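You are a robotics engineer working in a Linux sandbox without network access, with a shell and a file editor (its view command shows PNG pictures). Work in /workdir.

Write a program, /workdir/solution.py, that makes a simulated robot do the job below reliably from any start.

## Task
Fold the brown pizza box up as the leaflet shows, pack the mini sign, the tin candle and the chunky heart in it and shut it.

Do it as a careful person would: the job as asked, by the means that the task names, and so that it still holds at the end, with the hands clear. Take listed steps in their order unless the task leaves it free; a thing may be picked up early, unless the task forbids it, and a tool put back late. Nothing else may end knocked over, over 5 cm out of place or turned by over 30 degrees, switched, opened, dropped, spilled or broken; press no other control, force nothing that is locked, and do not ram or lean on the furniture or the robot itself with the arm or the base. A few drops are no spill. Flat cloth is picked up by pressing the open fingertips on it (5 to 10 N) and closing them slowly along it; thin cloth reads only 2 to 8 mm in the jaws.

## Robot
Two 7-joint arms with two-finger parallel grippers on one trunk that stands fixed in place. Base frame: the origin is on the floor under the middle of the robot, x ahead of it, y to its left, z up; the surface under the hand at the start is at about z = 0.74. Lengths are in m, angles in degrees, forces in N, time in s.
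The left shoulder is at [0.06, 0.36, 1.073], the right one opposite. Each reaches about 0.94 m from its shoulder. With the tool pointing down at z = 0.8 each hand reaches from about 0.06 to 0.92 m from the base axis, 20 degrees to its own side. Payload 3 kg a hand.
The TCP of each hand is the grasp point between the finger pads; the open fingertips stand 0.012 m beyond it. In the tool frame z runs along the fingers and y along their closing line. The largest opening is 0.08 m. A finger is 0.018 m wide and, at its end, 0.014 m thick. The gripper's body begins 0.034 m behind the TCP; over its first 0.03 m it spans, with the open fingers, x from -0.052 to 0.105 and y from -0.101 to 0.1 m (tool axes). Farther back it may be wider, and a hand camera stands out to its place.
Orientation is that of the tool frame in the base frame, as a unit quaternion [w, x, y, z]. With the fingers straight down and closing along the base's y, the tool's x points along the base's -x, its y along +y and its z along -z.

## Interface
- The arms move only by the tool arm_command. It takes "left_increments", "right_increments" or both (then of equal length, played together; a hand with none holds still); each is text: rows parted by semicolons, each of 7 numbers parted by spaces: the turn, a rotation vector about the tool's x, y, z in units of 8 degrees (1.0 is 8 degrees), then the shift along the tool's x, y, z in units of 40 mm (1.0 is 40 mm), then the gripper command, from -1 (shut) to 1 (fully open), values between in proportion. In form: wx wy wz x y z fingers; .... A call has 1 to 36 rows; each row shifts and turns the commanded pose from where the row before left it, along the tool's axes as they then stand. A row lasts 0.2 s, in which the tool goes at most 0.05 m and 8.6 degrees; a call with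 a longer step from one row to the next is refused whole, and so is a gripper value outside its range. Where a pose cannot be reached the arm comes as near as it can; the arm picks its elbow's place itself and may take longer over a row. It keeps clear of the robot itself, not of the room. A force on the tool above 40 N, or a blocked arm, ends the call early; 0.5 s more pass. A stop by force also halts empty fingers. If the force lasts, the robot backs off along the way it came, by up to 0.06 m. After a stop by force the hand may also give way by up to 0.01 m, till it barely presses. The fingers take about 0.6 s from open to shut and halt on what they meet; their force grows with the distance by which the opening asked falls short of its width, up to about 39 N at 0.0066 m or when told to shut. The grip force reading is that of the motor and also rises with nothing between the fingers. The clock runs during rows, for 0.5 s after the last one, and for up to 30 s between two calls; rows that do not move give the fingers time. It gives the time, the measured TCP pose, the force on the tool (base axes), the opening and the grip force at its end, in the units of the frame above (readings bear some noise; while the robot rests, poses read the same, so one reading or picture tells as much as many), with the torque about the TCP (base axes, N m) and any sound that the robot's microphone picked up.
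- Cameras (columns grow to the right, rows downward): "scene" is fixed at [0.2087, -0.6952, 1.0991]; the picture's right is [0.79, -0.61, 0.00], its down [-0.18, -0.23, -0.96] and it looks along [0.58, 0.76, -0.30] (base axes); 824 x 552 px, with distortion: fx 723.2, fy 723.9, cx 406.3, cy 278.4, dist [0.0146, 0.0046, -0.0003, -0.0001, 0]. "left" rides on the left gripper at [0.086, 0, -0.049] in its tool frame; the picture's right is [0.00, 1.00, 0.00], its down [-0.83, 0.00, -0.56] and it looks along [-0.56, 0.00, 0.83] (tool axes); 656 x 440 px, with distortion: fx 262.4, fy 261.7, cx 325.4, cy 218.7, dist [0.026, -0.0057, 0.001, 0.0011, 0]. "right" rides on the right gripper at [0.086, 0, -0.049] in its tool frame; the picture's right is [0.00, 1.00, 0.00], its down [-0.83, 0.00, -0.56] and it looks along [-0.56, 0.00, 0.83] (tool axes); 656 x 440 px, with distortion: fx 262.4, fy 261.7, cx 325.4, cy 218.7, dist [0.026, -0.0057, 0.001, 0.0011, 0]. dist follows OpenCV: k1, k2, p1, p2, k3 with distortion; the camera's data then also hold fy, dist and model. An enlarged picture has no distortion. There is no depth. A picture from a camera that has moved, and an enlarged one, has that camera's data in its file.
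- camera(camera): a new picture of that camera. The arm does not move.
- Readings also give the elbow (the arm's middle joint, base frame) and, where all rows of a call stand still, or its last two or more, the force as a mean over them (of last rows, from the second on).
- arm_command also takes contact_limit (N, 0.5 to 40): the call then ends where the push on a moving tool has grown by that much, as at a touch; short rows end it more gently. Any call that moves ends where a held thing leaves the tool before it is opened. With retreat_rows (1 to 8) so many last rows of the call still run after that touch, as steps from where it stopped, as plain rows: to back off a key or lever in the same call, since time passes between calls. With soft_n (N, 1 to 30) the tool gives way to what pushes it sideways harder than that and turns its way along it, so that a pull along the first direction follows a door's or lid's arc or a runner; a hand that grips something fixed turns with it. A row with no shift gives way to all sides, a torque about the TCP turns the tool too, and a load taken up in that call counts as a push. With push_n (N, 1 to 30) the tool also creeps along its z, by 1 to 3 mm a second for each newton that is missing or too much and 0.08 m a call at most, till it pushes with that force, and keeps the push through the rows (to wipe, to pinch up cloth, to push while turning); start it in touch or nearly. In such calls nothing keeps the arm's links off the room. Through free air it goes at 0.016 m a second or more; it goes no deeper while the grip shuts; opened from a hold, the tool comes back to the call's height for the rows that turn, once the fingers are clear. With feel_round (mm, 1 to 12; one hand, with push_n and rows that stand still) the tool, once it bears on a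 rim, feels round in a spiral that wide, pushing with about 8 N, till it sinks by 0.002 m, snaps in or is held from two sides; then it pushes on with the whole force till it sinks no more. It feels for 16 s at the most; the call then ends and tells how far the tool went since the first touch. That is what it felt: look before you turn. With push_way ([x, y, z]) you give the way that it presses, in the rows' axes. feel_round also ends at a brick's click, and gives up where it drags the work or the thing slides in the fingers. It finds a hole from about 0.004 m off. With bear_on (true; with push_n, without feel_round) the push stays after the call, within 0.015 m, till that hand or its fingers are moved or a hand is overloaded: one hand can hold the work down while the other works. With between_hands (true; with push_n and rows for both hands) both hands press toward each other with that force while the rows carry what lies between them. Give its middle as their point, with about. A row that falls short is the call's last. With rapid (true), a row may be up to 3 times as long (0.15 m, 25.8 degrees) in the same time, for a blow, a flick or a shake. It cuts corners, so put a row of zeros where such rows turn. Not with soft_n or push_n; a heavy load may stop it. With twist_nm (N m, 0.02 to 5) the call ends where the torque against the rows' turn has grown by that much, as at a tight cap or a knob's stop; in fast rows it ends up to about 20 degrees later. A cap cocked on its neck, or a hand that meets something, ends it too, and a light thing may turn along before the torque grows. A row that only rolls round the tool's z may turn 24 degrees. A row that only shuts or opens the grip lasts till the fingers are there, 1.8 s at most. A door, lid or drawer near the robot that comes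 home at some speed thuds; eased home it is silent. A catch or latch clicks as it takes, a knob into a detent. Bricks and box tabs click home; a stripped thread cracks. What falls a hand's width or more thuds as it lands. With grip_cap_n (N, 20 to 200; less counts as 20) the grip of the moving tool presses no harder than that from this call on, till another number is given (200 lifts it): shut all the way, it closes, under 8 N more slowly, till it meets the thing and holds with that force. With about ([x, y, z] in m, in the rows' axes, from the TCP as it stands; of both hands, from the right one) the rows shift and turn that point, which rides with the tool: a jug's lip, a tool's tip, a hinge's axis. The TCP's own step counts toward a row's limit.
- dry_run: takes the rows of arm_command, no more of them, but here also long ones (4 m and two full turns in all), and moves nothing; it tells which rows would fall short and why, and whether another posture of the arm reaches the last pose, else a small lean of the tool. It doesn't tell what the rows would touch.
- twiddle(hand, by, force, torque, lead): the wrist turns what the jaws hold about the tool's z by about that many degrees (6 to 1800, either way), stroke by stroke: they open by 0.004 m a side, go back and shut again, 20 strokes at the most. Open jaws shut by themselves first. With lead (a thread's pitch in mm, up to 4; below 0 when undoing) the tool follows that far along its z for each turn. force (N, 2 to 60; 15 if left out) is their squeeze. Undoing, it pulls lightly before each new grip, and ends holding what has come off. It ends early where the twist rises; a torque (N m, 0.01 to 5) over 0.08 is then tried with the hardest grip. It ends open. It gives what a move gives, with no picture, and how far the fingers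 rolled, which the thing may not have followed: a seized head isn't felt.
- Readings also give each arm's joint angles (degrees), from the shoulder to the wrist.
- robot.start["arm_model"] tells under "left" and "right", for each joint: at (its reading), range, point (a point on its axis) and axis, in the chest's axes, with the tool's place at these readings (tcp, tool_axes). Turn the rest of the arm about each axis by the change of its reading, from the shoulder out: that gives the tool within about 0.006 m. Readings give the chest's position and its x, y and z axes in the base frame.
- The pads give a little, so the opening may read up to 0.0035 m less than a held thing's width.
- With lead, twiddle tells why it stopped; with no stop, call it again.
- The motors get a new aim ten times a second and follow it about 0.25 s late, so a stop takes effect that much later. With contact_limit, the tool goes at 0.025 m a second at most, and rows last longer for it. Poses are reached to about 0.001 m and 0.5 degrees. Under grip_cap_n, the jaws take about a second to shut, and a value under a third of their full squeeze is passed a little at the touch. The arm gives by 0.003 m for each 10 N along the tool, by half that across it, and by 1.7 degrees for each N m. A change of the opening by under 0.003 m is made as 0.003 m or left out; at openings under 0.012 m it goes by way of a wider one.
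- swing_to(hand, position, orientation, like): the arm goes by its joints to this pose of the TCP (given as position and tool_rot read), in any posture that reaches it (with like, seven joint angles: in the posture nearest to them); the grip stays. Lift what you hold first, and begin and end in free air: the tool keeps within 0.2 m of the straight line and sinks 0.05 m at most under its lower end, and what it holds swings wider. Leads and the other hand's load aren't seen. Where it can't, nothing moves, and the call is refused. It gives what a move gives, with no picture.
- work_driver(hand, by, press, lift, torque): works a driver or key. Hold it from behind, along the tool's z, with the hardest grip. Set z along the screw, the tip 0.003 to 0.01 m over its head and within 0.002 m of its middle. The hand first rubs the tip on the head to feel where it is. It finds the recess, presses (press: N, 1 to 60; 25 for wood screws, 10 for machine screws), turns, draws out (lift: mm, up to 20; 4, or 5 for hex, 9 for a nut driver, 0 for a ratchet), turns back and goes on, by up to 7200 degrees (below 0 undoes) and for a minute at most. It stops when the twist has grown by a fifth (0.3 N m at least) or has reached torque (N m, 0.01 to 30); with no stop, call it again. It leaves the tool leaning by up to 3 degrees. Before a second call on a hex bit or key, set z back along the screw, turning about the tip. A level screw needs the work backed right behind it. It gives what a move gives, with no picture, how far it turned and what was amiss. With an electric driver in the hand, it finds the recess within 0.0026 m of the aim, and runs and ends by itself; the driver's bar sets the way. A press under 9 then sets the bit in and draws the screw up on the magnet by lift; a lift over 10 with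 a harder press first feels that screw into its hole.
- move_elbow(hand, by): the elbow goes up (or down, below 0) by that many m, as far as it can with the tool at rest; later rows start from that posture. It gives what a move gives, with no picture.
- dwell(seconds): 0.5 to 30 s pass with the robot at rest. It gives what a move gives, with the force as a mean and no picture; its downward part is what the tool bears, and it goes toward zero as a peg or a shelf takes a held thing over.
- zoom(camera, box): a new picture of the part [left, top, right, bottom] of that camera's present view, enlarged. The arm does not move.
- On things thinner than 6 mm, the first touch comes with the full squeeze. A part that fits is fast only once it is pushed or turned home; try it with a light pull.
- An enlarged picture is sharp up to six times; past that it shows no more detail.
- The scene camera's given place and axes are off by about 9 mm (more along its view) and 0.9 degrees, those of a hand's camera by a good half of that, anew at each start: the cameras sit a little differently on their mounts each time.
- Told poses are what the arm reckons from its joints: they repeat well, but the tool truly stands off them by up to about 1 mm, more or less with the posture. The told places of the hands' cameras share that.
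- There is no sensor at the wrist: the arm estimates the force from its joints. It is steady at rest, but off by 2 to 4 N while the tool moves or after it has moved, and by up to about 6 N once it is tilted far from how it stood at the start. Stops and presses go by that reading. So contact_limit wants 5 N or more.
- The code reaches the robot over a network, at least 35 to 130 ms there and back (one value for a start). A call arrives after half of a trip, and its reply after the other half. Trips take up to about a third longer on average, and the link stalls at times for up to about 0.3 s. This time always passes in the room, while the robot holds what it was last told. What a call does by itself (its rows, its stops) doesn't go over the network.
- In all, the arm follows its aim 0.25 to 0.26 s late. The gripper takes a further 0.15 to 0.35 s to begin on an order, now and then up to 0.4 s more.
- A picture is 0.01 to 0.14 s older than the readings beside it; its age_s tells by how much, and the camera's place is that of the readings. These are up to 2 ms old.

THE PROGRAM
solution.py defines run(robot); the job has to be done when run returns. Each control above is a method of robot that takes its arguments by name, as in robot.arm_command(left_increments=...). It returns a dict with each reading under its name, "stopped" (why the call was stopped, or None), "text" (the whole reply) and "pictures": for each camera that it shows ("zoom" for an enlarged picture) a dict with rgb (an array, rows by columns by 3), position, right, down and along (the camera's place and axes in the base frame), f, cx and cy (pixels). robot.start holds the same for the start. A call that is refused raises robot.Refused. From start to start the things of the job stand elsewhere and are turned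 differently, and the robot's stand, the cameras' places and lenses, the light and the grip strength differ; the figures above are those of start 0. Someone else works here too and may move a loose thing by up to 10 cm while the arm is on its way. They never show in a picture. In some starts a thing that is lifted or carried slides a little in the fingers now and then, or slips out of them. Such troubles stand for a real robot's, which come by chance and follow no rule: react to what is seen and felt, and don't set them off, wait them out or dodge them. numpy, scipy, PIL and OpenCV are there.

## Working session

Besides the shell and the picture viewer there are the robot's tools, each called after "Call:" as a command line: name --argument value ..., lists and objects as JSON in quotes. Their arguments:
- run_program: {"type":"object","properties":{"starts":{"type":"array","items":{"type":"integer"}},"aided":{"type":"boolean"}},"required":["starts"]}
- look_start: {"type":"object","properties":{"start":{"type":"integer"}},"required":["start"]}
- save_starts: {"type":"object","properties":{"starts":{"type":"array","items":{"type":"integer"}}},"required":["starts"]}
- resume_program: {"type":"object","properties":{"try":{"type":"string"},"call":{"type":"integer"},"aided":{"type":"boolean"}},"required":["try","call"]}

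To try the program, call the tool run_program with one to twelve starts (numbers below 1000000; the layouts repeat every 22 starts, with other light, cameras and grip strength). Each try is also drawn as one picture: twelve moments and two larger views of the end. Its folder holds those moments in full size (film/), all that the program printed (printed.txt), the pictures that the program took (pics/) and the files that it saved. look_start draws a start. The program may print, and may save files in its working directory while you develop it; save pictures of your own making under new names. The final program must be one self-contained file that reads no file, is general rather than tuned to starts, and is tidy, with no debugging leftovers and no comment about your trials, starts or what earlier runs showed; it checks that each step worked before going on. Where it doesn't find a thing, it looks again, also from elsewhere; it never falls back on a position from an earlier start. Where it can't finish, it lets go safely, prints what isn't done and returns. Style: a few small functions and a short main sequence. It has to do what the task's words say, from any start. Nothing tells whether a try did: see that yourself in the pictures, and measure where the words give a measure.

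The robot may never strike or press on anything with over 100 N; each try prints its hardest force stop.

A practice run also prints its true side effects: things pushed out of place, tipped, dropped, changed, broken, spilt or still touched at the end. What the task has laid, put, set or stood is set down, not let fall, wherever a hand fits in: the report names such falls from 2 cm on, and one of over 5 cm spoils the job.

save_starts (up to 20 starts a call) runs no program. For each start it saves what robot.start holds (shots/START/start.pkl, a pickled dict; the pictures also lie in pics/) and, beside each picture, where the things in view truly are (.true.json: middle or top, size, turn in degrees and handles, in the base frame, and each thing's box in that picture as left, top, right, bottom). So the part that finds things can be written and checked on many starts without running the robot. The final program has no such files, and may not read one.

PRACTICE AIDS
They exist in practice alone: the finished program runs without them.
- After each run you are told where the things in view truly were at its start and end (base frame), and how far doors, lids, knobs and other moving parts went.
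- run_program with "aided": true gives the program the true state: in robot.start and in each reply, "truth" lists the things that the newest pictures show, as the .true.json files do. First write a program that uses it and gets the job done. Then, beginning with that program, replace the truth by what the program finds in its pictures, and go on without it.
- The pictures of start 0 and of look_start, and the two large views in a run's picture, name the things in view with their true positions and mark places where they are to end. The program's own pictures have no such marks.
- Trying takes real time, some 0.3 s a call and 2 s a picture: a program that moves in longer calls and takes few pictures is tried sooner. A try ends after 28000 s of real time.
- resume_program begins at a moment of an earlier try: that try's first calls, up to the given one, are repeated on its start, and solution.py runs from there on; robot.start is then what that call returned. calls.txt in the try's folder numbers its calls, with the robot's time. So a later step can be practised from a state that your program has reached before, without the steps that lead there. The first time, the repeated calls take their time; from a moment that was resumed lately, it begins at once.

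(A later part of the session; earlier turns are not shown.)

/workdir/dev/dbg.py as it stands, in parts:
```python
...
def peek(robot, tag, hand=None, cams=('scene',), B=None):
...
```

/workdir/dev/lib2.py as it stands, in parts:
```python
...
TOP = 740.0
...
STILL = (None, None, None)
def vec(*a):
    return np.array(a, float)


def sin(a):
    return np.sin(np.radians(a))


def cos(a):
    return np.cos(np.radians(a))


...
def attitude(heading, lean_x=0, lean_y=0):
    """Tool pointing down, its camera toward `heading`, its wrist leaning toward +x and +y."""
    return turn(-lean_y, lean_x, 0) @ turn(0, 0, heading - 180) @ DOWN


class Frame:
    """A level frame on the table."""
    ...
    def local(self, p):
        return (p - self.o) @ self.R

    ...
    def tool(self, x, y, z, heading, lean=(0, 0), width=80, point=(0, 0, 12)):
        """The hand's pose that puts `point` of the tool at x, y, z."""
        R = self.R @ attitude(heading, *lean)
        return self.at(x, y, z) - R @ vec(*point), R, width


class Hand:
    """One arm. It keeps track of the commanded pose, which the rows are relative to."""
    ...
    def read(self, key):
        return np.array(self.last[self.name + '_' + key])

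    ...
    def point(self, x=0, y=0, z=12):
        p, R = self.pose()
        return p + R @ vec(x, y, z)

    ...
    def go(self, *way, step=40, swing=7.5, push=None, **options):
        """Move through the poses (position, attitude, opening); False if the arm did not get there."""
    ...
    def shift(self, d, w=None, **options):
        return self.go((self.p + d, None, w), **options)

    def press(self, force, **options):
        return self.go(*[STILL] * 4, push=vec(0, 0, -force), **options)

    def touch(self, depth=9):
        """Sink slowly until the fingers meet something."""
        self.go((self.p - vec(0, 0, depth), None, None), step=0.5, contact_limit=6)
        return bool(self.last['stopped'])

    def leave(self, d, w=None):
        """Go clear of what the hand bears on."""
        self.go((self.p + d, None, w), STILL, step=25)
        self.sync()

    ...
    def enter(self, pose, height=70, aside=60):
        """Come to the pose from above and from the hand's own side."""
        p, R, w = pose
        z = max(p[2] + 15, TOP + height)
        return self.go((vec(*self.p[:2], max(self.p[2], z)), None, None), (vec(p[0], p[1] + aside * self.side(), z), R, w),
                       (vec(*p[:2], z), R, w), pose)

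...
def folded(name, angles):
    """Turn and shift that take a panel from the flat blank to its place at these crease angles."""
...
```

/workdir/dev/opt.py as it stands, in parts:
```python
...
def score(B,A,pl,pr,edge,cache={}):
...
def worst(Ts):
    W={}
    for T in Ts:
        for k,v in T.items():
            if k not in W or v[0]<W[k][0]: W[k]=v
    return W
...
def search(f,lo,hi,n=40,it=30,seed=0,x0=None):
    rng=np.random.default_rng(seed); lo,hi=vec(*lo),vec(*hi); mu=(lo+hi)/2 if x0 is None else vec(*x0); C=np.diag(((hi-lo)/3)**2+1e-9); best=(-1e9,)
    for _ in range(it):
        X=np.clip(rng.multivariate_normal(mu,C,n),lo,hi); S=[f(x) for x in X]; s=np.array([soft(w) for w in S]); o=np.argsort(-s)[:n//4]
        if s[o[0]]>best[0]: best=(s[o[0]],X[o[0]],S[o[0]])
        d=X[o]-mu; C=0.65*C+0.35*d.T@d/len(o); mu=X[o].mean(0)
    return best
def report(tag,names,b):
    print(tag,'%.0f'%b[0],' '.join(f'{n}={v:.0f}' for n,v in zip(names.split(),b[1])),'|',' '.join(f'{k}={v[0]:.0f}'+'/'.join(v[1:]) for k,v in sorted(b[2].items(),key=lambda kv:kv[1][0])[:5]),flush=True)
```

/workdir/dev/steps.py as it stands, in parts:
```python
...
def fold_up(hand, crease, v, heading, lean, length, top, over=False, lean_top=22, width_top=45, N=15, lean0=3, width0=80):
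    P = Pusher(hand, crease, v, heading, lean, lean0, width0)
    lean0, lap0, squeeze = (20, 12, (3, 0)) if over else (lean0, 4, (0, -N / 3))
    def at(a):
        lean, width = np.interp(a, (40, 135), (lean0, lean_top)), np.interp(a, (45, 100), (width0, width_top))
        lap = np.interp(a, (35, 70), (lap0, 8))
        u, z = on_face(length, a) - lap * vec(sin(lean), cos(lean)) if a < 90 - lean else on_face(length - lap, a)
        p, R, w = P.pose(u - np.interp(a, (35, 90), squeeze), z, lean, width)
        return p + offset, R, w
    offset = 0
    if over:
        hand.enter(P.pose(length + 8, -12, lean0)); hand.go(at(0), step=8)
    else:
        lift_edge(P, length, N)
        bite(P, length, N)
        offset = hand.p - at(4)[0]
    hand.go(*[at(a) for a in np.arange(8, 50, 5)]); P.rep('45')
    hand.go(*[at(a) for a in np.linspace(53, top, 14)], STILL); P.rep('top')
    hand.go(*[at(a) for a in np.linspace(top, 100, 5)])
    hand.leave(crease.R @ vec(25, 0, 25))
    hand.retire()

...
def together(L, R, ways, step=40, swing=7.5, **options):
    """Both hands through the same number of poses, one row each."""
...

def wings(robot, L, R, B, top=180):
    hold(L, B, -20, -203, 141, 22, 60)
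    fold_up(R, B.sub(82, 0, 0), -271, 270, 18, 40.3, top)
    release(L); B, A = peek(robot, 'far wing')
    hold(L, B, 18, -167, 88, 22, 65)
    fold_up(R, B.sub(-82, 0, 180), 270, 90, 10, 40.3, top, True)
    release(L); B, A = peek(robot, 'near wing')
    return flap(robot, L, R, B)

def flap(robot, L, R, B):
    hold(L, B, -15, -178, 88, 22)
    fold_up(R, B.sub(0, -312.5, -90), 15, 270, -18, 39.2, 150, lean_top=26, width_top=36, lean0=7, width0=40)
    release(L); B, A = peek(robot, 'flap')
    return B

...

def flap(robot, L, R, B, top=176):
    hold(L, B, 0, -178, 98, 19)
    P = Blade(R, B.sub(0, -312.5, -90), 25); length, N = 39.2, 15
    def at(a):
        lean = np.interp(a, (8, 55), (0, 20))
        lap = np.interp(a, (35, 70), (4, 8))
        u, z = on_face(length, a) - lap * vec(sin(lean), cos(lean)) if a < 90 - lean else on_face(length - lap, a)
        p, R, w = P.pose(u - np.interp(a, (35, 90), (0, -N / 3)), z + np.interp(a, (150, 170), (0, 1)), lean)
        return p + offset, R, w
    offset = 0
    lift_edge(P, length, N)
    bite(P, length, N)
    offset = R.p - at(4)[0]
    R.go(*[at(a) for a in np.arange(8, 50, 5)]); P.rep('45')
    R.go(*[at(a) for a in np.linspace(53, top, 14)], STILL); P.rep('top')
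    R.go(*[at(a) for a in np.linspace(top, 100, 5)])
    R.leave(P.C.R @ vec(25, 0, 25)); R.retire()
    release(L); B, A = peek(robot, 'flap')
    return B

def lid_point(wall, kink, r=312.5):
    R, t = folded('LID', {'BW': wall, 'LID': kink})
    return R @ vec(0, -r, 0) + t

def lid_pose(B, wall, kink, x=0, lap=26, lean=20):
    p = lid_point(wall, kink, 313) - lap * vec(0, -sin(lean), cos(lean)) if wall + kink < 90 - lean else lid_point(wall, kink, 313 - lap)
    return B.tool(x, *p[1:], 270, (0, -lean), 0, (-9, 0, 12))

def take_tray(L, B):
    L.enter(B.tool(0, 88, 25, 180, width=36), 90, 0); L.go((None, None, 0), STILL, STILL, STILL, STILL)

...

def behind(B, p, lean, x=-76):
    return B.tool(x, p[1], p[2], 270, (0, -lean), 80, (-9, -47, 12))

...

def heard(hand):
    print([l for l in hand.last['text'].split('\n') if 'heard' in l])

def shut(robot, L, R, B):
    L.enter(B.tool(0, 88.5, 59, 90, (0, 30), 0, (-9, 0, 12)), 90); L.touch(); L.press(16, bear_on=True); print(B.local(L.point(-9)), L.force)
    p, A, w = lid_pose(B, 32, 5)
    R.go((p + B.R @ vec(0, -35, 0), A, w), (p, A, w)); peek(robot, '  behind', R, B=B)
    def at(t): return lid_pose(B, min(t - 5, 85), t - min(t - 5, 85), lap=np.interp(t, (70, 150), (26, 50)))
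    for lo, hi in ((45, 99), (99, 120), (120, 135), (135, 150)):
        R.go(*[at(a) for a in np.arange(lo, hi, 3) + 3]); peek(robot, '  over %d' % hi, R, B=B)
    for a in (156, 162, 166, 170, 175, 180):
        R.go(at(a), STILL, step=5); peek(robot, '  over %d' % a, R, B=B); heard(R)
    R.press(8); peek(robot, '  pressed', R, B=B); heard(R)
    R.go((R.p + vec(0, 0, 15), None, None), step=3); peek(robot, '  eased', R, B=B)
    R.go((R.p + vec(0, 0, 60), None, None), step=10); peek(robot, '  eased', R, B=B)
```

```bash
cd /workdir
cat dev/kin.py dev/world.py dev/opt.py; cat dev/c5.py | head -50
```

```text
"""Offline arm model (own approximation of a Panda pair) for reach and clearance studies."""
import numpy as np, mujoco
from scipy.spatial.transform import Rotation as Rot
from lib0 import Rx,Ry,Rz,DOWN,box_at
DH=[(0,0,0),(0,0,-90),(0,0.316,90),(0.0825,0,90),(-0.0825,0.384,-90),(0,0,90),(0.088,0,90)]
LO=np.array([-164,-99,-164,6,-164,-33,-209.]);HI=np.array([164,99,164,174,164,179,119.])
def tof(h,q):
    s=1 if h=='right' else -1
    return np.array([s*q[0],q[1],s*q[2],-q[3],s*q[4],180-q[5],s*(q[6]+45)])
def frames(h,q):
    T=np.eye(4);T[:3,3]=[0.06,-0.36 if h=='right' else 0.36,1.073];out=[]
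    for (a,d,al),t in zip(DH,np.radians(tof(h,q))):
        ca,sa=np.cos(np.radians(al)),np.sin(np.radians(al));c,s=np.cos(t),np.sin(t)
        T=T@np.array([[c,-s,0,a],[s*ca,c*ca,-sa,-d*sa],[s*sa,c*sa,ca,d*ca],[0,0,0,1]]);out.append(T)
    E=np.eye(4);E[:3,:3]=Rz(135 if h=='right' else -135);E[2,3]=0.207
    return out+[T@E]
def jac(h,F):
    s=1 if h=='right' else -1; sg=[s,1,s,-1,s,-1,s]; p=F[7][:3,3]
    return np.array([np.r_[np.cross(F[i][:3,2],p-F[i][:3,3]),F[i][:3,2]]*sg[i] for i in range(7)]).T
Q0={'left':np.array([13.8,-5.4,5,137,0.7,48.4,18.4]),'right':np.array([4.6,2.9,5.1,118.1,-0.3,59,9.8])}
def ik(h,p,R,q,n=40):
    q=q.copy()
    for _ in range(n):
        F=frames(h,q);e=np.r_[p-F[7][:3,3],0.3*Rot.from_matrix(R@F[7][:3,:3].T).as_rotvec()]
        if np.linalg.norm(e)<2e-4: break
        J=jac(h,F);J[3:]*=0.3
        d=np.degrees(J.T@np.linalg.solve(J@J.T+2e-4*np.eye(6),e)); d*=min(1,8/np.abs(d).max())
        q=np.clip(q+d,LO,HI)
    return q,np.linalg.norm(e)
def travel(h,p,R,q=None,spin=None):
    """follow a straight path from q; spin = total turn about vertical (deg) to fix the way round"""
    q=Q0[h] if q is None else q
    T=frames(h,q)[7];p0,R0=T[:3,3],T[:3,:3]
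    if spin is not None:
        for a in np.linspace(0,spin,8)[1:]: q,_=ik(h,p0,Rz(a)@R0,q,8)
        R0=Rz(spin)@R0
    rv=Rot.from_matrix(R@R0.T).as_rotvec();n=int(max(np.linalg.norm(p-p0)/0.04,np.linalg.norm(rv)/0.15))+1
    for t in np.linspace(0,1,n+1)[1:]: q,e=ik(h,p0+(p-p0)*t,Rot.from_rotvec(rv*t).as_matrix()@R0,q,40 if t==1 else 5)
    return q,e
# (frame, type, size, pos, axis) ; frame 7 = tool
PARTS=[(3,'capsule',[.06,.04],[0,0,0],'z'),(4,'capsule',[.058,.05],[0,0,-.26],'z'),(4,'capsule',[.04,.07],[0,.075,-.12],'z'),(4,'cylinder',[.05,.045],[0,.085,0],'y'),
 (5,'cylinder',[.048,.05],[0,0,.006],'z'),(5,'cylinder',[.045,.066],[.088,.015,0],'y'),(5,'box',[.044,.04,.04],[.044,0,0],'z'),
 (6,'cylinder',[.044,.028],[0,0,.08],'z'),
 (7,'box',[.03,.1,.033],[0,0,-.067],'z'),(7,'box',[.012,.02,.02],[-.04,0,-.064],'z'),(7,'box',[.016,.016,.016],[.092,0,-.058],'z'),(7,'box',[.03,.006,.006],[.06,0,-.085],'z')]
NAMES=['elbow','fore1','fore2','wrist5','wrist6a','wrist6b','wrist6c','link7','body','block','cam','stalk','f+','f-']
def build():
    x='<mujoco><worldbody>';A=''
    for h in 'lr':
        for i,(f,t,s,p,a) in enumerate(PARTS+[(7,'box',[.009,.007,.023],0,0)]*2):
            if t=='box':
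                A+=f'<mesh name="m{h}{i}" vertex="{" ".join(str(v*sg) for a_ in (1,-1) for b_ in (1,-1) for c_ in (1,-1) for v,sg in zip(s,(a_,b_,c_)))}"/>'
                x+=f'<body mocap="true"><geom type="mesh" mesh="m{h}{i}"/></body>'
            else: x+=f'<body mocap="true"><geom name="{h}{i}" type="{t}" size="{" ".join(map(str,s))}"/></body>'
    m=mujoco.MjModel.from_xml_string(x+'</worldbody><asset>'+A+'</asset></mujoco>');return m,mujoco.MjData(m)
M,D=build();N=len(PARTS)+2
def place(k,h,q,w):
    F=frames(h,q)
    for i,(f,t,s,p,a) in enumerate(PARTS+[(7,0,0,[0,sg*(w/2+.007),-.011],'z') for sg in (1,-1)]):
        T=F[f];p=[p[0],-p[1],p[2]] if h=='left' and f==4 else [p[0],p[1],-p[2]] if h=='left' and f==5 else p;R=T[:3,:3]@(Rx(90) if a=='y' else np.eye(3));D.mocap_pos[k*N+i]=T[:3,3]+T[:3,:3]@np.array(p)
        qq=Rot.from_matrix(R).as_quat();D.mocap_quat[k*N+i]=qq[[3,0,1,2]]
def gap(ql,qr,wl=0,wr=0):
    place(0,'left',ql,wl);place(1,'right',qr,wr);mujoco.mj_kinematics(M,D);best=(1,)
    for i in range(N):
        for j in range(N):
            if np.linalg.norm(D.geom_xpos[i]-D.geom_xpos[N+j])-M.geom_rbound[i]-M.geom_rbound[N+j]>best[0]: continue
            d=mujoco.mj_geomDistance(M,D,i,N+j,0.3,None)
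            if d==0: continue
            if d<best[0]: best=(d,NAMES[i],NAMES[j])
    return (round(best[0]*1000),)+best[1:]
def slack(h,q):
    """mm of reach left, and the nearest joint limit in degrees"""
    F=frames(h,q);return round((0.7165-np.linalg.norm(F[4][:3,3]-F[0][:3,3]))*1000),int(np.minimum(q-LO,HI-q)[[0,1,2,4,5,6]].min())
if __name__=='__main__':
    np.set_printoptions(precision=4,suppress=True)
    for h in Q0: print(frames(h,Q0[h])[7])
    print(frames('right',np.array([12.9, 50.8, 17.8, 96.0, 0.9, 29.9, -73.6]))[7])
    B=box_at(.613,.017,6.3)
    from lib0 import pad
    l=pad(B,-129,20,15,Ry(-2.5)@Rx(-15)@Rz(-90)@DOWN,80,-1); r=B.tip(30,-25,5.7,Rx(15)@Rz(90)@DOWN)
    ql,e=travel('left',*l[:2]);qr,e2=travel('right',*r[:2]);print(ql,e,qr,e2,gap(ql,qr,.08,.08),slack('left',ql),slack('right',qr))
"""Offline clearance model: both arms + card panels (mm in, mm out)."""
import numpy as np, mujoco, kin
from scipy.spatial.transform import Rotation as Rot
from lib2 import turn, attitude, vec, Frame, sin, cos
# name: (parent, hinge point (flat X,Y), outward dir (flat), outline)
def rect(x0,x1,y0,y1): return [(x0,y0),(x1,y0),(x1,y1),(x0,y1)]
PAN={'base':(None,None,None,rect(-86.6,86.6,-91.5,91.5)),
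 'FW':('base',(0,91.5),(0,1),rect(-85,85,91.5,139.7)),'WT':('FW',(0,139.7),(0,1),rect(-83.5,83.5,139.7,146.4)),'IW':('WT',(0,146.4),(0,1),rect(-83,83,146.4,194.5)),
 'BW':('base',(0,-91.5),(0,-1),rect(-85,85,-139.7,-91.5)),'LID':('BW',(0,-139.7),(0,-1),rect(-82,82,-312.5,-139.7)),'FLAP':('LID',(0,-312.5),(0,-1),[(-76,-312.5),(76,-312.5),(65.5,-351.7),(-65.5,-351.7)])}
for n,s in (('f',1),('n',-1)):
    PAN[n+'S']=('base',(86.6*s,0),(s,0),rect(86.6*s,134.6*s,-88.2,88.2))
    PAN[n+'FE']=(n+'S',(0,88.2),(0,1),rect(90*s,133*s,88.2,147)); PAN[n+'BE']=(n+'S',(0,-88.2),(0,-1),rect(90*s,133*s,-143,-88.2))
    PAN[n+'W']=('LID',(82*s,0),(s,0),[(82*s,-305),(122.3*s,-290),(122.3*s,-192),(82*s,-146)])
def place(A):
    T={}
    for n,(par,h,d,_) in PAN.items():
        if par is None: T[n]=(np.eye(3),np.zeros(3)); continue
        R=turn(*(A.get(n,0)*vec(d[1],-d[0],0))); o=vec(*h,1.5); Rp,tp=T[par]; T[n]=(Rp@R,Rp@(o-R@o)+tp)
    return T
PARTS=[p for p in kin.PARTS]+[(7,'box',[.009,.007,.023],0,0)]*2
def build():
    x='';A=''
    def mesh(name,V):
        nonlocal x,A
        A+=f'<mesh name="{name}" vertex="{" ".join(str(c) for v in V for c in v)}"/>'; x+=f'<body mocap="true"><geom type="mesh" mesh="{name}"/></body>'
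    for h in 'lr':
        for i,(f,t,s,p,a) in enumerate(PARTS):
            if t=='box': mesh(f'{h}{i}',[np.array(s)*(a_,b_,c_) for a_ in (1,-1) for b_ in (1,-1) for c_ in (1,-1)])
            else: x+=f'<body mocap="true"><geom type="{t}" size="{" ".join(map(str,s))}"/></body>'
    for n,v in PAN.items(): mesh(n,[(a/1000,b/1000,z) for a,b in v[3] for z in (0,.003)])
    m=mujoco.MjModel.from_xml_string(f'<mujoco><asset>{A}</asset><worldbody>{x}</worldbody></mujoco>');return m,mujoco.MjData(m)
kin.M,kin.D=M,D=build();N=kin.N
def solve(h,pose,q=None):
    p,R,w=pose;p=p/1000
    if q is None:
        psi=np.degrees(np.arctan2(R[1,0],R[0,0])); lo=-70 if h=='left' else 70; psi=(psi-lo)%360+lo
        q,e=kin.travel(h,p+[0,0,.1],attitude(psi),spin=psi-180)
    return kin.travel(h,p,R,q)
def card_gap(B,A,k,parts=range(8,12),skip=()):
    for i,(n,(R,t)) in enumerate(place(A).items()):
        D.mocap_pos[2*N+i]=B.at(*t)/1000; D.mocap_quat[2*N+i]=Rot.from_matrix(B.R@R).as_quat()[[3,0,1,2]]
    mujoco.mj_kinematics(M,D); best=(999,)
    for i in parts:
        for j,n in enumerate(PAN):
            if n in skip: continue
            d=mujoco.mj_geomDistance(M,D,k*N+i,2*N+j,0.1,None)*1000
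            if d and d<best[0]: best=(round(d),kin.NAMES[i],n)
    return best
def check(B,A,pl,pr,ql=None,qr=None):
    ql,el=solve('left',pl,ql); qr,er=solve('right',pr,qr)
    g=kin.gap(ql,qr,pl[2]/1000,pr[2]/1000)
    sl,sr=kin.slack('left',ql),kin.slack('right',qr)
    return dict(arms=g,cl=card_gap(B,A,0),cr=card_gap(B,A,1),L=sl,R=sr),ql,qr
def show(tag,r): print(tag,' '.join(f'{k}={"/".join(map(str,v))}' for k,v in r.items()))
def swivel(h,q,pose,deg):
    """move the elbow along the null space; deg>0 = outward"""
    p,R,_=pose; s=1 if h=='left' else -1
    for _ in range(int(abs(deg)/2)):
        F=kin.frames(h,q); n=np.linalg.svd(kin.jac(h,F))[2][-1]
        F2=kin.frames(h,q+n*0.5); d=F2[3][:3,3]-F[3][:3,3]
        a=F[4][:3,3]-F[0][:3,3]; a/=np.linalg.norm(a); e=F[3][:3,3]-F[0][:3,3]; e-=a*(e@a); t=np.cross(e,a)*s/np.linalg.norm(e)
        q=q+n*0.5*np.radians(2*np.sign(deg))*np.linalg.norm(e)/(d@t); q,_=kin.ik(h,p/1000,R,q)
    return q
def pad(C,heading,u,v,z,w=80,lean=(3,0)):
    side=np.sign(attitude(heading)[0,1]); return C.tool(u,v,z,heading,lean,w,(0,side*w/2,12))
def holder(B,x,y,psi,lean=0,w=80): return B.tool(x,y,3+9*sin(abs(lean)),psi,(lean*cos(psi),lean*sin(psi)),w)
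from world import *
from kin import frames,jac,LO,HI
import sys
def ik6(h,p,R):
    """natural posture: joint 3 at +8"""
    s=1 if h=='right' else -1
    w=p/1000-0.207*R[:,2]; az=np.degrees(np.arctan2(w[1]+.36*s,w[0]-.06))*s
    psi=np.degrees(np.arctan2(R[1,0],R[0,0])); lo=-70 if h=='left' else 70; psi=(psi-lo)%360+lo
    q=np.array([az-8,35,8,100,0,45,az-s*(psi-180)]);idx=[0,1,3,4,5,6]
    for _ in range(25):
        F=frames(h,q);E=R@F[7][:3,:3].T
        e=np.r_[p/1000-F[7][:3,3],0.15*np.array([E[2,1]-E[1,2],E[0,2]-E[2,0],E[1,0]-E[0,1]])]
        if np.linalg.norm(e)<1e-3: break
        J=jac(h,F)[:,idx];J[3:]*=0.3
        d=np.degrees(J.T@np.linalg.solve(J@J.T+2e-4*np.eye(6),e)); q[idx]+=d*min(1,20/np.abs(d).max())
    return q,np.linalg.norm(e)*1000
def lowest(k): # lowest point of body/block/cam over the table (x>edge)
    out=[]
    for i in (8,9,10):
        g=k*N+i; m=M.geom_dataid[g]; V=M.mesh_vert[M.mesh_vertadr[m]:M.mesh_vertadr[m]+8]@D.geom_xmat[g].reshape(3,3).T+D.geom_xpos[g]; out.append(V*1000)
    return np.vstack(out)
def score(B,A,pl,pr,edge,cache={}):
    qs=[];T={}
    for h,p in (('left',pl),('right',pr)):
        key=(h,p[0].tobytes(),p[1].tobytes())
        if key not in cache:
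            if len(cache)>50: cache.clear()
            cache[key]=ik6(h,*p[:2])
        q,e=cache[key]; qs.append(q); r,j=kin.slack(h,q); T[h[0]+'reach']=(r*0.7-e*3,); T[h[0]+'joint']=(j*2.5,)
    T['arms']=kin.gap(*qs,pl[2]/1000,pr[2]/1000)
    for k,h in enumerate('lr'):
        g=card_gap(B,A,k); T[h+'card']=(g[0]*2,)+g[1:]
        V=lowest(k); T[h+'table']=(2*np.maximum(V[:,2]-740,edge-20-V[:,0]).min(),); T[h+'leaf']=((edge+345+0.3*(V[:,2]-740)-V[:,0]).min()+10,)
    return T
def worst(Ts):
    W={}
    for T in Ts:
        for k,v in T.items():
            if k not in W or v[0]<W[k][0]: W[k]=v
    return W
def soft(W): v=np.array([x[0] for x in W.values()],float); return -4*np.log(np.exp(-np.clip(v,-200,200)/4).sum())
def search(f,lo,hi,n=40,it=30,seed=0,x0=None):
    rng=np.random.default_rng(seed); lo,hi=vec(*lo),vec(*hi); mu=(lo+hi)/2 if x0 is None else vec(*x0); C=np.diag(((hi-lo)/3)**2+1e-9); best=(-1e9,)
    for _ in range(it):
        X=np.clip(rng.multivariate_normal(mu,C,n),lo,hi); S=[f(x) for x in X]; s=np.array([soft(w) for w in S]); o=np.argsort(-s)[:n//4]
        if s[o[0]]>best[0]: best=(s[o[0]],X[o[0]],S[o[0]])
        d=X[o]-mu; C=0.65*C+0.35*d.T@d/len(o); mu=X[o].mean(0)
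    return best
def report(tag,names,b):
    print(tag,'%.0f'%b[0],' '.join(f'{n}={v:.0f}' for n,v in zip(names.split(),b[1])),'|',' '.join(f'{k}={v[0]:.0f}'+'/'.join(v[1:]) for k,v in sorted(b[2].items(),key=lambda kv:kv[1][0])[:5]),flush=True)
from world import *
from kin import frames,jac,LO,HI
np.set_printoptions(precision=0,suppress=True,linewidth=150)
def ikj3(h,p,R,j3,q):
    q=q.copy(); q[2]=j3; idx=[0,1,3,4,5,6]
    for _ in range(60):
        F=frames(h,q); e=np.r_[p/1000-F[7][:3,3],0.3*Rot.from_matrix(R@F[7][:3,:3].T).as_rotvec()]
        if np.linalg.norm(e)<3e-4: break
        J=jac(h,F)[:,idx];J[3:]*=0.3
        d=np.degrees(J.T@np.linalg.solve(J@J.T+2e-4*np.eye(6),e)); q[idx]+=d*min(1,10/np.abs(d).max())
    return q,np.linalg.norm(e)*1000
def path(B,xyz,heading,lean,j3,w=0,pt=(0,0,12)):
    q=np.array([25,35,j3,110,0,45,30-(heading-180)],float)
    for t in np.linspace(0,1,7):
        p,R,_=B.tool(*xyz,heading,t*vec(*lean),w,pt); q,e=ikj3('right',p,R,j3,q)
    return q,e
if __name__=='__main__':
  for edge in (440,560):
   for th,dx in ((0,58),(-20,75),(-35,85)):
    for yb in (100,200):
      B=Frame(edge+dx,yb,th); s=''
      for j3 in (-25,0,25,50):
        q,e=path(B,(-76,-140,-14),180,(-54,0),j3); F=frames('right',q)
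        s+=' j3=%d: j2 %d j5 %d j6 %d j7 %d%s|'%(j3,q[1],q[4],q[5],q[6],'!' if e>1 else '')
      print(edge,th,yb,s,F[4][:3,3]*1000,F[3][:3,3]*1000)
  for edge in (440,560):
    B=Frame(edge+58,100,0)
    for j3 in (-25,0,25): print('S',edge,path(B,(-117,-140,15),270,(0,-55),j3))
```

```bash
cd /workdir && sed -n '150,210p' runs/066_start6/calls.txt | tr '\n' ';' | cut -c1-1800; echo; cut -c1-170 runs/066_start6/printed.txt; tail -8 runs/066_start6/solution.py
```

```text
150 219.8 s arm_command;151 219.9 s camera;152 222.4 s arm_command;153 222.5 s camera;154 224.1 s arm_command;155 225.1 s arm_command;156 225.2 s camera;157 227.6 s arm_command;158 230.1 s arm_command;159 230.2 s camera;160 232.8 s arm_command;161 232.9 s camera;162 234.5 s arm_command;163 235.5 s arm_command;164 235.6 s camera;165 237.4 s arm_command;166 238.8 s arm_command;167 240.4 s arm_command;168 240.5 s camera;169 244.2 s arm_command;170 245.6 s arm_command;171 247.0 s arm_command;172 249.4 s arm_command;173 250.2 s arm_command;174 251.6 s arm_command;175 252.4 s arm_command;176 254.4 s arm_command;177 256.2 s arm_command;178 256.3 s camera;179 257.3 s arm_command;180 258.1 s arm_command;181 259.5 s arm_command;182 260.3 s arm_command;183 262.4 s arm_command;184 264.8 s arm_command;185 264.9 s camera;186 268.5 s arm_command;187 268.6 s camera;188 270.2 s arm_command;189 271.4 s arm_command;190 273.1 s arm_command;191 274.5 s arm_command;192 276.1 s arm_command;193 276.2 s camera;194 279.5 s arm_command;195 280.9 s arm_command;196 282.3 s arm_command;197 285.5 s arm_command;198 286.5 s arm_command;199 289.0 s arm_command;200 289.1 s camera;201 292.7 s arm_command;202 292.8 s camera;203 294.4 s arm_command;204 295.6 s arm_command;205 297.6 s arm_command;206 299.0 s arm_command;207 300.6 s arm_command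;208 300.7 s camera;209 302.9 s arm_command;210 304.3 s arm_command;

begin | fS=88 nS=88 nFE=90 fBE=-13 FW=90 WT=77 IW=102 | 551.2 102.8 0.6  
  hold [ 1.  84.7 51.4] [-2.7 -1.2 29.2]
[]
  mid | fBE=84 nBE=-10 WT=90 IW=89 | 551.2 102.4 0.5  | tip [  43.1 -104.    25.2] F [-0.7 -0.1 -0.6] w 0.0
  top | fBE=172 | 553.4 103.4 1.6  | tip [ 69.7 -45.2  24.8] F [-7.4 -2.3  0.7] w 0.0
fBE | fBE=90 | 553.4 103.4 1.6  
  mid | fS=89 nS=89 nBE=84 FW=90 | 553.2 103.2 1.3  | tip [ -44.7 -102.9   25.5] F [-0.4 -0.7 -0.5] w 0.0
   STOP right stopped in row 9 (left hand): the force on the tool passed its limit at 40 N (the readings are from after the 
  top | nBE=162 FW=89 | 543.6 103.6 -2.9  | tip [-65.  -47.3  28. ] F [-1.1  2.2  0.8] w 0.0
nBE | nBE=89 | 543.6 103.6 -2.9  
ears |  | 543.7 103.7 -2.8  
  hold [ -18.9 -203.8    6.5] [-1.6  2.4 28.1]
  touch 0.9 [  43.4 -271.2    1. ] [-2.5  1.1  3.1]
  bite [  37.4 -273.4    1.2] [13.6 -0.2  0.1]
  lifted pad [  25.2 -271.3   19.6] F [ 0.2  1.6 -0.4] | fW=9 | 545.0 102.6 -3.7  
  touch 0.8 [  44.1 -271.4    0.8] [-0.4  2.7  2.9]
  bite [  35.2 -272.4    3.6] [14.3  1.7  1. ]
  45 pad [  20.6 -272.4   27.2] F [ 5.2  0.9 -1.7] | fW=54 | 545.6 102.1 -4.0  
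  top pad [ -37.9 -271.2    8.8] F [-3.7 -0.6 12.2] | fW=172 | 545.6 102.1 -4.0  
far wing | fFE=90 | 545.4 102.6 -4.2  
  hold [  18.5 -166.8    6.3] [-1.1  1.2 27.3]
  45 pad [ 24.8 270.   18.2] F [ 4.4 -0.9 -3.4] | fW=91 nW=43 | 545.0 101.8 -3.7  
  top pad [-33.  269.6   8.1] F [ 2.8  0.7 13.7] | nW=172 | 544.9 101.8 -3.4  
near wing | nW=91 | 544.6 102.4 -3.5  
  hold [   0.  -178.5    5.9] [-1.5  1.3 27.7]
   STOP right stopped in row 4 (right hand): the force on the tool passed its limit at 40 N (the readings are from after the
   STOP right stopped in row 1 (right hand): the force on the tool passed its limit at 40 N (the readings are from after the
  touch 0.4 [44.1 25.5  0.4] [-0.8 -0.4  0.9]
  bite [10.4 26.   0.6] [ 0.1 -0.9 -0.6]
  lifted pad [ 4.9 25.4 20.1] F [-1.6  0.7  0.6] |  | 543.8 132.1 -2.5  
  touch 0.3 [43.2 24.4  0.3] [-0.8  0.2  0.5]
  bite [ 2.2 24.6  0.5] [-1.2  0.4  0.5]
  45 pad [-9.6 24.7 25.9] F [-1.3 -0.4  0. ] | FLAP=1 | 543.4 140.4 -2.3  
  top pad [-63.4  24.8   9.3] F [-1.6 -1.1  4. ] |  | 543.6 140.1 -2.1  
flap |  | 543.6 140.2 -2.1  
  touch 3.3 [227.2  -0.4   3.3] [-1.1  0.6  0.2]
  bite [213.5   0.1   3.3] [ 1.9 -0.3  1.9]
  up 21 | IW=90 FLAP=0 | 544.6 139.4 -2.2  | tip [  -0.1 -301.2   72.5] F [-0.9  0.7 -1.2] w 0.0
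  up 30 |  | 544.6 139.4 -2.2  | tip [   0.2 -286.3   92.6] F [-1.1  1.9 -1.6] w 0.0
  up 42 |  | 544.7 139.1 -2.0  | tip [  -0.2 -259.1  119.3] F [-1.5  0.2 -0.6] w 0.0
  up 66 |  | 544.7 139.1 -2.0  | tip [  -0.5 -186.   171.7] F [-0.3  1.4 -1.4] w 0.0
  up 108 |  | 544.8 139.2 -1.9  | tip [ -0.1 -46.5 191.4] F [-0.5  0.9 -0.2] w 0.0
back | WT=90 | 545.0 139.3 -1.9  
  over 99 |  | 544.8 138.8 -1.9  | tip [-24.1 -86.1 189.5] F [-0.9  1.3 -0.8] w 0.0
  over 135 |  | 544.8 138.8 -1.9  | tip [-24.3   9.6 157.2] F [-0.5  1.3 -0.3] w 0.0
  over 156 |  | 544.8 138.8 -1.9  | tip [-24.8  46.3 112.3] F [-0.7  0.6  0.1] w 0.0
  near |  | 544.8 138.8 -1.9  | tip [-24.   54.1  90.1] F [0.7 0.8 1.2] w 0.0
  tucked |  | 544.8 138.8 -1.9  | tip [35.5 87.7 58.5] F [ 0.8  1.2 -1.1] w 0.0
  in |  | 544.8 138.8 -1.9  | tip [-23.6  59.   69.9] F [-0.9  1.3  1.3] w 0.0
  shut |  | 544.8 138.8 -1.9  | tip [-23.9  60.6  46.5] F [-1.   1.9  0.7] w 0.0
[]
  pressed |  | 544.8 138.8 -1.9  | tip [-24.4  60.6  35.3] F [-0.8  1.   0.1] w 0.0
[]
  eased |  | 544.8 138.8 -1.9  | tip [-24.5  60.8  50.2] F [-1.5  2.4 -0.2] w 0.0
  eased |  | 544.8 138.8 -1.9  | tip [-24.2  60.2 109.7] F [-0.2  1.5  0.5] w 0.0
    B,A=peek(robot,'begin')
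    seat_tabs(L,B)
    back_ears(robot,L,R,B)
    B,A=peek(robot,'ears')
    B=wings(robot,L,R,B)
    raise_back(robot,L,R,B)
    B,A=peek(robot,'back')
    shut(robot,L,R,B)
```

```bash
cd /workdir/dev && cat > c6.py <<'E'
from opt import *
from lib2 import folded
import sys
def wing(s,bw,lid,r=125,d=22):
    R,t=folded('LID',{'BW':bw,'LID':lid}); return R@vec(83.5*s,-139.7-r,1.5+d)+t
def pose(B,s,bw,lid,h,lx,ly,r,out=0):
    A=attitude(h,s*lx,ly); c=[(a,b,12) for a,b in ((9,0),(-9,0),(0,14),(0,-14))]
    pt=min(c,key=lambda c:s*(A@vec(*c))[0])
    return B.tool(*(wing(s,bw,lid,r)+vec(s*out,0,0)),h,(s*lx,ly),0,pt)
def f(x,yaw,hl,hr,sl):
    Ts=[]
    for edge in (440,560):
        B=Frame(edge+x[0],x[1],yaw)
        for bw,lid,out in ((45,27,35),(90,70,0)):
            A=dict(fS=90,nS=90,FW=90,WT=90,IW=90,fFE=90,nFE=90,fBE=90,nBE=90,BW=bw,LID=lid,FLAP=90,fW=50 if out else 90,nW=50 if out else 90)
            Ts.append(score(B,A,pose(B,sl,bw,lid,hl,x[2],x[3],x[6],out),pose(B,-sl,bw,lid,hr,x[4],x[5],x[7],out),edge))
    return worst(Ts)
for yaw,hl,hr,sl in eval(sys.argv[1]):
    report(str((yaw,hl,hr)),'dx y lxL lyL lxR lyR sL sR',search(lambda x:f(x,yaw,hl,hr,sl),(58,-50,3,-25,3,-25,90,90),(130,150,35,25,35,25,140,140),n=28,it=14))
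E
(python c6.py "[(0,0,180,1),(0,90,270,1),(0,90,180,1),(30,0,180,1),(30,90,270,1)]" & python c6.py "[(-90,180,360,-1),(-90,270,270,-1),(90,0,180,1),(90,90,90,1),(60,0,180,1)]"; wait)
```

```text
(0, 0, 180) 15 dx=66 y=142 lxL=5 lyL=17 lxR=10 lyR=-9 sL=140 sR=130 | lcard=16body/LID lreach=21 rcard=30body/LID arms=32fore2/wrist6b ljoint=52
(-90, 180, 360) 52 dx=130 y=80 lxL=35 lyL=-17 lxR=34 lyR=-17 sL=139 sR=132 | rcard=54body/LID lcard=56body/nW rreach=78 ltable=96 rtable=96
(0, 90, 270) 16 dx=61 y=150 lxL=3 lyL=13 lxR=33 lyR=25 sL=139 sR=137 | lcard=18body/FLAP rcard=22body/LID lreach=22 arms=34body/body rreach=42
(-90, 270, 270) 53 dx=117 y=25 lxL=35 lyL=-14 lxR=35 lyR=-18 sL=136 sR=134 | rcard=54body/LID lcard=60body/FLAP arms=73body/body rtable=75 ltable=81
(0, 90, 180) 11 dx=58 y=135 lxL=9 lyL=25 lxR=21 lyR=-2 sL=139 sR=119 | lcard=12body/LID lreach=18 rcard=20body/LID rjoint=48 arms=69body/block
(90, 0, 180) 34 dx=58 y=-39 lxL=33 lyL=-5 lxR=24 lyR=-6 sL=129 sR=140 | lcard=38body/LID rcard=38body/LID lreach=44 rreach=45 arms=64wrist5/wrist5
(30, 0, 180) 17 dx=58 y=150 lxL=3 lyL=12 lxR=25 lyR=-7 sL=140 sR=125 | lcard=18body/LID lreach=26 rcard=32body/LID rjoint=58 arms=68wrist5/wrist6b
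(90, 90, 90) 38 dx=58 y=15 lxL=35 lyL=-6 lxR=34 lyR=-6 sL=123 sR=123 | lcard=42body/fW rcard=42body/LID rreach=46 lreach=51 arms=75body/body
(30, 90, 270) 16 dx=58 y=150 lxL=9 lyL=20 lxR=26 lyR=-21 sL=140 sR=140 | lcard=16body/LID lreach=27 arms=36body/body rcard=48body/LID rjoint=70
(60, 0, 180) 28 dx=58 y=150 lxL=35 lyL=25 lxR=28 lyR=-13 sL=140 sR=140 | lcard=28body/LID lreach=41 rcard=46body/LID ljoint=62 lleaf=75
```

```bash
cd /workdir/dev && cat > c7.py <<'E'
from opt import *
from lib2 import folded
import sys
def wing(s,bw,lid,r=125,d=22):
    R,t=folded('LID',{'BW':bw,'LID':lid}); return R@vec(83.5*s,-139.7-r,1.5+d)+t
def pose(B,s,bw,lid,h,lx,ly,r,out=0):
    A=attitude(h,s*lx,ly); c=[(a,b,12) for a,b in ((9,0),(-9,0),(0,14),(0,-14))]
    pt=min(c,key=lambda c:s*(A@vec(*c))[0])
    return B.tool(*(wing(s,bw,lid,r)+vec(s*out,0,0)),h,(s*lx,ly),0,pt)
def f(x,yaw,hl,hr,sl):
    Ts=[]
    for edge in (440,560):
        B=Frame(edge+x[0],x[1],yaw)
        for bw,lid,out in ((45,27,35),(90,70,0)):
            A=dict(fS=90,nS=90,FW=90,WT=90,IW=90,fFE=90,nFE=90,fBE=90,nBE=90,BW=bw,LID=lid,FLAP=90,fW=50 if out else 90,nW=50 if out else 90)
            Ts.append(score(B,A,pose(B,sl,bw,lid,hl,x[2],x[3],130,out),pose(B,-sl,bw,lid,hr,x[4],x[5],130,out),edge))
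        A.update(LID=74)
        Ts.append(score(B,A,B.tool(x[6],76,67,90,(x[8],32),0,(-9,0,12)),B.tool(x[7],10,80,270,(x[9],-20),0,(-9,0,12)),edge))
        for k in ('lcard','rcard'): Ts[-1][k]=(Ts[-1][k][0]+20,)+Ts[-1][k][1:]
    return worst(Ts)
for yaw,hl,hr,sl in eval(sys.argv[1]):
    report(str((yaw,hl,hr)),'dx y lxL lyL lxR lyR XL XR lxl lxr',search(lambda x:f(x,yaw,hl,hr,sl),(60,-80,3,-25,3,-25,-45,-50,-20,-20),(130,150,35,25,35,25,45,50,20,20),n=28,it=14))
E
(python c7.py "[(-30,180,360,-1),(-45,180,360,-1),(-60,180,360,-1),(0,180,360,-1)]" & python c7.py "[(45,0,180,1),(-45,270,270,-1),(-45,180,270,-1),(20,0,180,1)]"; wait)
```

```text
(-30, 180, 360) 40 dx=60 y=5 lxL=18 lyL=-18 lxR=17 lyR=-21 XL=20 XR=-14 lxl=7 lxr=-16 | rcard=44body/LID arms=46block/block lcard=46body/LID lreach=49 rreach=52
(45, 0, 180) 13 dx=60 y=150 lxL=34 lyL=25 lxR=3 lyR=-10 XL=31 XR=-40 lxl=20 lxr=-20 | lcard=16body/LID lreach=17 rcard=30body/LID lleaf=57 arms=60body/block
(-45, 180, 360) 38 dx=71 y=-22 lxL=22 lyL=-18 lxR=33 lyR=-17 XL=-30 XR=-21 lxl=-7 lxr=0 | arms=39block/block lcard=48body/LID rreach=48 rcard=52body/LID lreach=64
(-45, 270, 270) 27 dx=102 y=50 lxL=28 lyL=-0 lxR=25 lyR=-25 XL=-29 XR=-50 lxl=-2 lxr=-6 | lcard=28body/LID rreach=34 rcard=38body/LID arms=39block/block lreach=45
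(-60, 180, 360) 40 dx=66 y=125 lxL=35 lyL=-7 lxR=32 lyR=-15 XL=-45 XR=26 lxl=-6 lxr=6 | lcard=42body/LID rreach=47 rcard=50body/LID arms=57block/body lreach=59
(-45, 180, 270) 41 dx=82 y=-49 lxL=13 lyL=-18 lxR=30 lyR=-20 XL=-45 XR=20 lxl=-18 lxr=1 | lcard=42body/LID rreach=49 rcard=52body/LID arms=53block/body lreach=78
(0, 180, 360) 24 dx=60 y=-7 lxL=14 lyL=-7 lxR=8 lyR=-25 XL=-8 XR=-39 lxl=9 lxr=-0 | rcard=28body/LID arms=29wrist5/wrist5 lcard=30body/LID rreach=38 rjoint=52
(20, 0, 180) 10 dx=60 y=150 lxL=3 lyL=8 lxR=25 lyR=4 XL=29 XR=-12 lxl=8 lxr=-9 | lcard=12body/LID lreach=15 rcard=28body/FLAP arms=45block/block rjoint=70
```

```bash
cd /workdir/dev && cat > c8.py <<'E'
from opt import *
from lib2 import folded
import sys
def pose(B,s,A,h,lx,ly,r,out=0):
    n='fW' if s>0 else 'nW'; R,t=folded(n,A); P=R@vec(109*s,-139.7-r,0)+t
    T=attitude(h,s*lx,ly); pt=min([(a,b,12) for a in (9,-9) for b in (14,-14)],key=lambda c:s*(T@vec(*c))[0])
    return B.tool(*(P+vec(s*out,0,0)),h,(s*lx,ly),0,pt)
def f(x,yaw,dh):
    Ts=[]
    for edge in (440,560):
        B=Frame(edge+x[0],x[1],yaw)
        for bw,lid,w in ((45,27,50),(45,27,95),(70,42,95),(90,70,95)):
            A=dict(fS=90,nS=90,FW=90,WT=90,IW=90,fFE=90,nFE=90,fBE=90,nBE=90,BW=bw,LID=lid,FLAP=90,fW=w,nW=w)
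            Ts.append(score(B,A,pose(B,-1,A,180-dh,x[2],x[3],x[4]),pose(B,1,A,360+dh,x[2],x[3],x[4]),edge))
    return worst(Ts)
for yaw,dh in eval(sys.argv[1]):
    report(str((yaw,dh)),'dx y lx ly s',search(lambda x:f(x,yaw,dh),(75,-80,3,-25,110),(130,150,38,25,135),n=24,it=10))
E
(python c8.py "[(-45,15),(-45,-15),(-45,45),(-90,15)]" & python c8.py "[(-60,15),(-60,-15),(-60,45),(-45,-45)]"; wait)
```

```text
(-60, 15) 23 dx=83 y=-14 lx=38 ly=2 s=135 | lcard=26body/LID rcard=26body/LID rreach=30 ljoint=52 ltable=77
(-45, 15) 17 dx=116 y=-80 lx=38 ly=-25 s=135 | lcard=20body/LID rcard=20body/LID rreach=33 ltable=47 rtable=47
(-60, -15) 17 dx=75 y=-25 lx=38 ly=2 s=135 | lcard=20body/LID rcard=20body/LID rreach=24 ljoint=62 ltable=77
(-45, -15) 9 dx=123 y=-80 lx=30 ly=-25 s=135 | lcard=12body/LID rcard=12body/LID ljoint=28 rreach=28 rleaf=56
(-60, 45) 23 dx=75 y=-78 lx=38 ly=4 s=135 | lcard=26body/LID rcard=26body/LID rreach=34 ljoint=48 rjoint=55
(-45, 45) 9 dx=75 y=-69 lx=33 ly=-2 s=135 | ljoint=12 rcard=14body/LID lcard=16body/LID rreach=20 rjoint=35
(-45, -45) 7 dx=75 y=-80 lx=25 ly=6 s=135 | rreach=12 lcard=12body/LID rcard=12body/LID arms=65body/body rleaf=82
(-90, 15) 23 dx=114 y=2 lx=38 ly=1 s=135 | lcard=26body/LID rcard=26body/LID rtable=77 ltable=77 rreach=82
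```

```bash
cd /workdir && python - <<'E'
import re
s=open('dev/steps.py').read()
s=s.replace("""    hand.go(*[at(a) for a in np.linspace(top, 100, 5)])
    hand.leave(crease""","""    hand.go(*[at(a) for a in np.linspace(top, 0.55 * top - 6, 7)])
    hand.leave(crease""")
s=s.replace("def wings(robot, L, R, B, top=180)","def wings(robot, L, R, B, top=104)")
i=s.index('def behind(')
s=s[:i]+'''def heard(hand):
    print([l for l in hand.last['text'].split('\\n') if 'heard' in l])

def start_back(robot, L, R, B):
    L.press(10, bear_on=True)
    def at(a, w=None):
        lean = a / 2
        p = lid_point(a, 0, 312.5 + min(4, a / 2)) + vec(0, 1.5 * sin(a), 1.5 * cos(a)) + 11 * vec(0, sin(lean), cos(lean))
        return B.tool(0, *p[1:], 180, (0, lean), w)
    R.enter(at(0, 30), 90, 0); R.go((None, None, 0), STILL, STILL, STILL, STILL); peek(robot, '  pinch', R, B=B)
    for lo, hi in ((0, 16), (16, 32), (32, 52)):
        R.go(*[at(a) for a in np.arange(lo, hi, 4) + 4]); peek(robot, '  up %d' % hi, R, B=B)
    R.go(*[at(a) for a in np.arange(48, 20, -4)]); R.go((None, None, 30), STILL, STILL, STILL)
    R.shift(B.R @ vec(0, -10, 60)); L.leave(vec(0, 0, 0), 36); L.leave(vec(0, 0, 70))

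def brace(L, B, force):
    L.enter(B.tool(0, 88.5, 59, 90, (0, 30), 0, (-9, 0, 12)), 90); L.touch(); L.press(force, bear_on=True); print(B.local(L.point(-9)), L.force)

def raise_back(robot, L, R, B, rest=20):
    brace(L, B, 24)
    def at(t): return lid_pose(B, min(t - 5, 85), t - min(t - 5, 85), lap=np.interp(t, (20, 70, 150), (16, 26, 50)))
    p, A, w = at(rest)
    R.go((p + B.R @ vec(0, -40, 100), A, w), (p + B.R @ vec(0, -40, 0), A, w), (p, A, w)); peek(robot, '  behind', R, B=B)
    for lo, hi in ((rest + 1, 60), (60, 99), (99, 147)):
        R.go(*[at(a) for a in np.arange(lo, hi, 3) + 3]); peek(robot, '  over %d' % hi, R, B=B)
    R.go(*[at(a) for a in np.arange(140, 50, -6)]); R.shift(B.R @ vec(0, -30, 30)); L.leave(vec(0, 15, 60))

def move_item(hand, p, heading, size, q, to_heading):
    W = Frame(0, 0, 0)
    hand.go((vec(*hand.p[:2], TOP + 230), None, None), W.tool(*p, 230, heading, width=min(80, size + 24)), W.tool(*p, 6, heading, width=min(80, size + 24)))
    hand.go((None, None, 0), *[STILL] * 4); print('  grip', hand.width)
    hand.go(W.tool(*p, 230, heading, width=0), W.tool(*q, 230, to_heading, width=0), W.tool(*q, 30, to_heading, width=0))
    hand.go(W.tool(*q, 9.5, to_heading, width=0), STILL, step=7); print('  set', hand.force)
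    hand.go((None, None, size + 10), STILL, STILL, STILL); hand.shift(vec(0, 0, 200))

def wing_pose(B, s, wall, lid, wing, out=0):
    name, heading, lean = 'fW' if s > 0 else 'nW', 375 if s > 0 else 165, (36 * s, -4)
    R, t = folded(name, {'BW': wall, 'LID': lid, name: wing})
    corner = min([(a, b, 12) for a in (9, -9) for b in (14, -14)], key=lambda c: s * (attitude(heading, *lean) @ vec(*c))[0])
    return B.tool(*(R @ vec(109 * s, -274.7, 0) + t + vec(s * out, 0, 0)), heading, lean, 0, corner)

def tuck_wings(robot, L, R, B, wall, lid):
    def both(stages):
        return together(L, R, [[wing_pose(B, s, *stage) for stage in stages] for s in (-1, 1)])
    for hand, s in ((L, -1), (R, 1)):
        p, A, w = wing_pose(B, s, wall, lid, 50, 40)
        hand.go((vec(*hand.p[:2], TOP + 280), None, None), (p + vec(0, 0, 100), A, w), (p, A, w))
    peek(robot, '  ready', R, B=B)
    both([(wall, lid, 50, out) for out in (25, 12, 4)] + [(wall, lid, a, -3 * (a - 50) / 45) for a in np.linspace(50, 95, 7)]); peek(robot, '  squeezed', R, B=B)
    def stage(total):
        b = np.interp(total, (wall + lid, 140), (wall, 88))
        return b, total - b, 95, -3
    for lo, hi in ((wall + lid, 105), (105, 135), (135, 159)):
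        both([stage(t) for t in np.linspace(lo, hi, 9)[1:]]); peek(robot, '  total %d' % hi, R, B=B)
    both([(88, 71, 95, out) for out in (3, 10, 30, 50)]); peek(robot, '  let go', R, B=B)
    together(L, R, [[(h.p + vec(0, 0, z), None, None) for z in (30, 60, 90)] for h in (L, R)])

def shut(robot, L, R, B):
    def at(t): return lid_pose(B, 88, t - 88, 20, 50)
    def edge(y, z): return B.tool(-30, y, z, 90, (0, 32), 0, (-9, 0, 12))
    R.go(at(140), at(155)); R.go(at(164), STILL, step=5); peek(robot, '  164', R, B=B)
    L.go(edge(130, 150), edge(120, 67)); L.go(edge(76, 67), STILL, step=6); peek(robot, '  pushed', L, B=B)
    R.go(at(171), STILL, step=4); peek(robot, '  171', R, B=B)
    L.go(edge(100, 70), edge(130, 130), step=10); peek(robot, '  L away', L, B=B)
    R.go(at(176), at(182), STILL, step=4); peek(robot, '  182', R, B=B); heard(R)
    R.go((R.p + vec(0, 0, 10), None, None), step=3); peek(robot, '  eased', R, B=B)
    R.go((R.p + vec(0, 0, 90), None, None), step=20); peek(robot, '  eased', R, B=B)
    robot.dwell(seconds=20); peek(robot, '  later')
'''
s=s.replace("def flap(robot, L, R, B, top=176)","def flap(robot, L, R, B, top=170)")
open('dev/steps.py','w').write(s)
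E
sh dev/mk <<'E'
def run(robot):
    L,R=Hand(robot,'left'),Hand(robot,'right')
    B,A=peek(robot,'start')
    B=wings(robot,L,R,B)
    take_tray(L,B); B,A=peek(robot,'taken')
    start_back(robot,L,R,B); B,A=peek(robot,'started')
    raise_back(robot,L,R,B); B,A=peek(robot,'raised')
E
```

```text
(no output)
```

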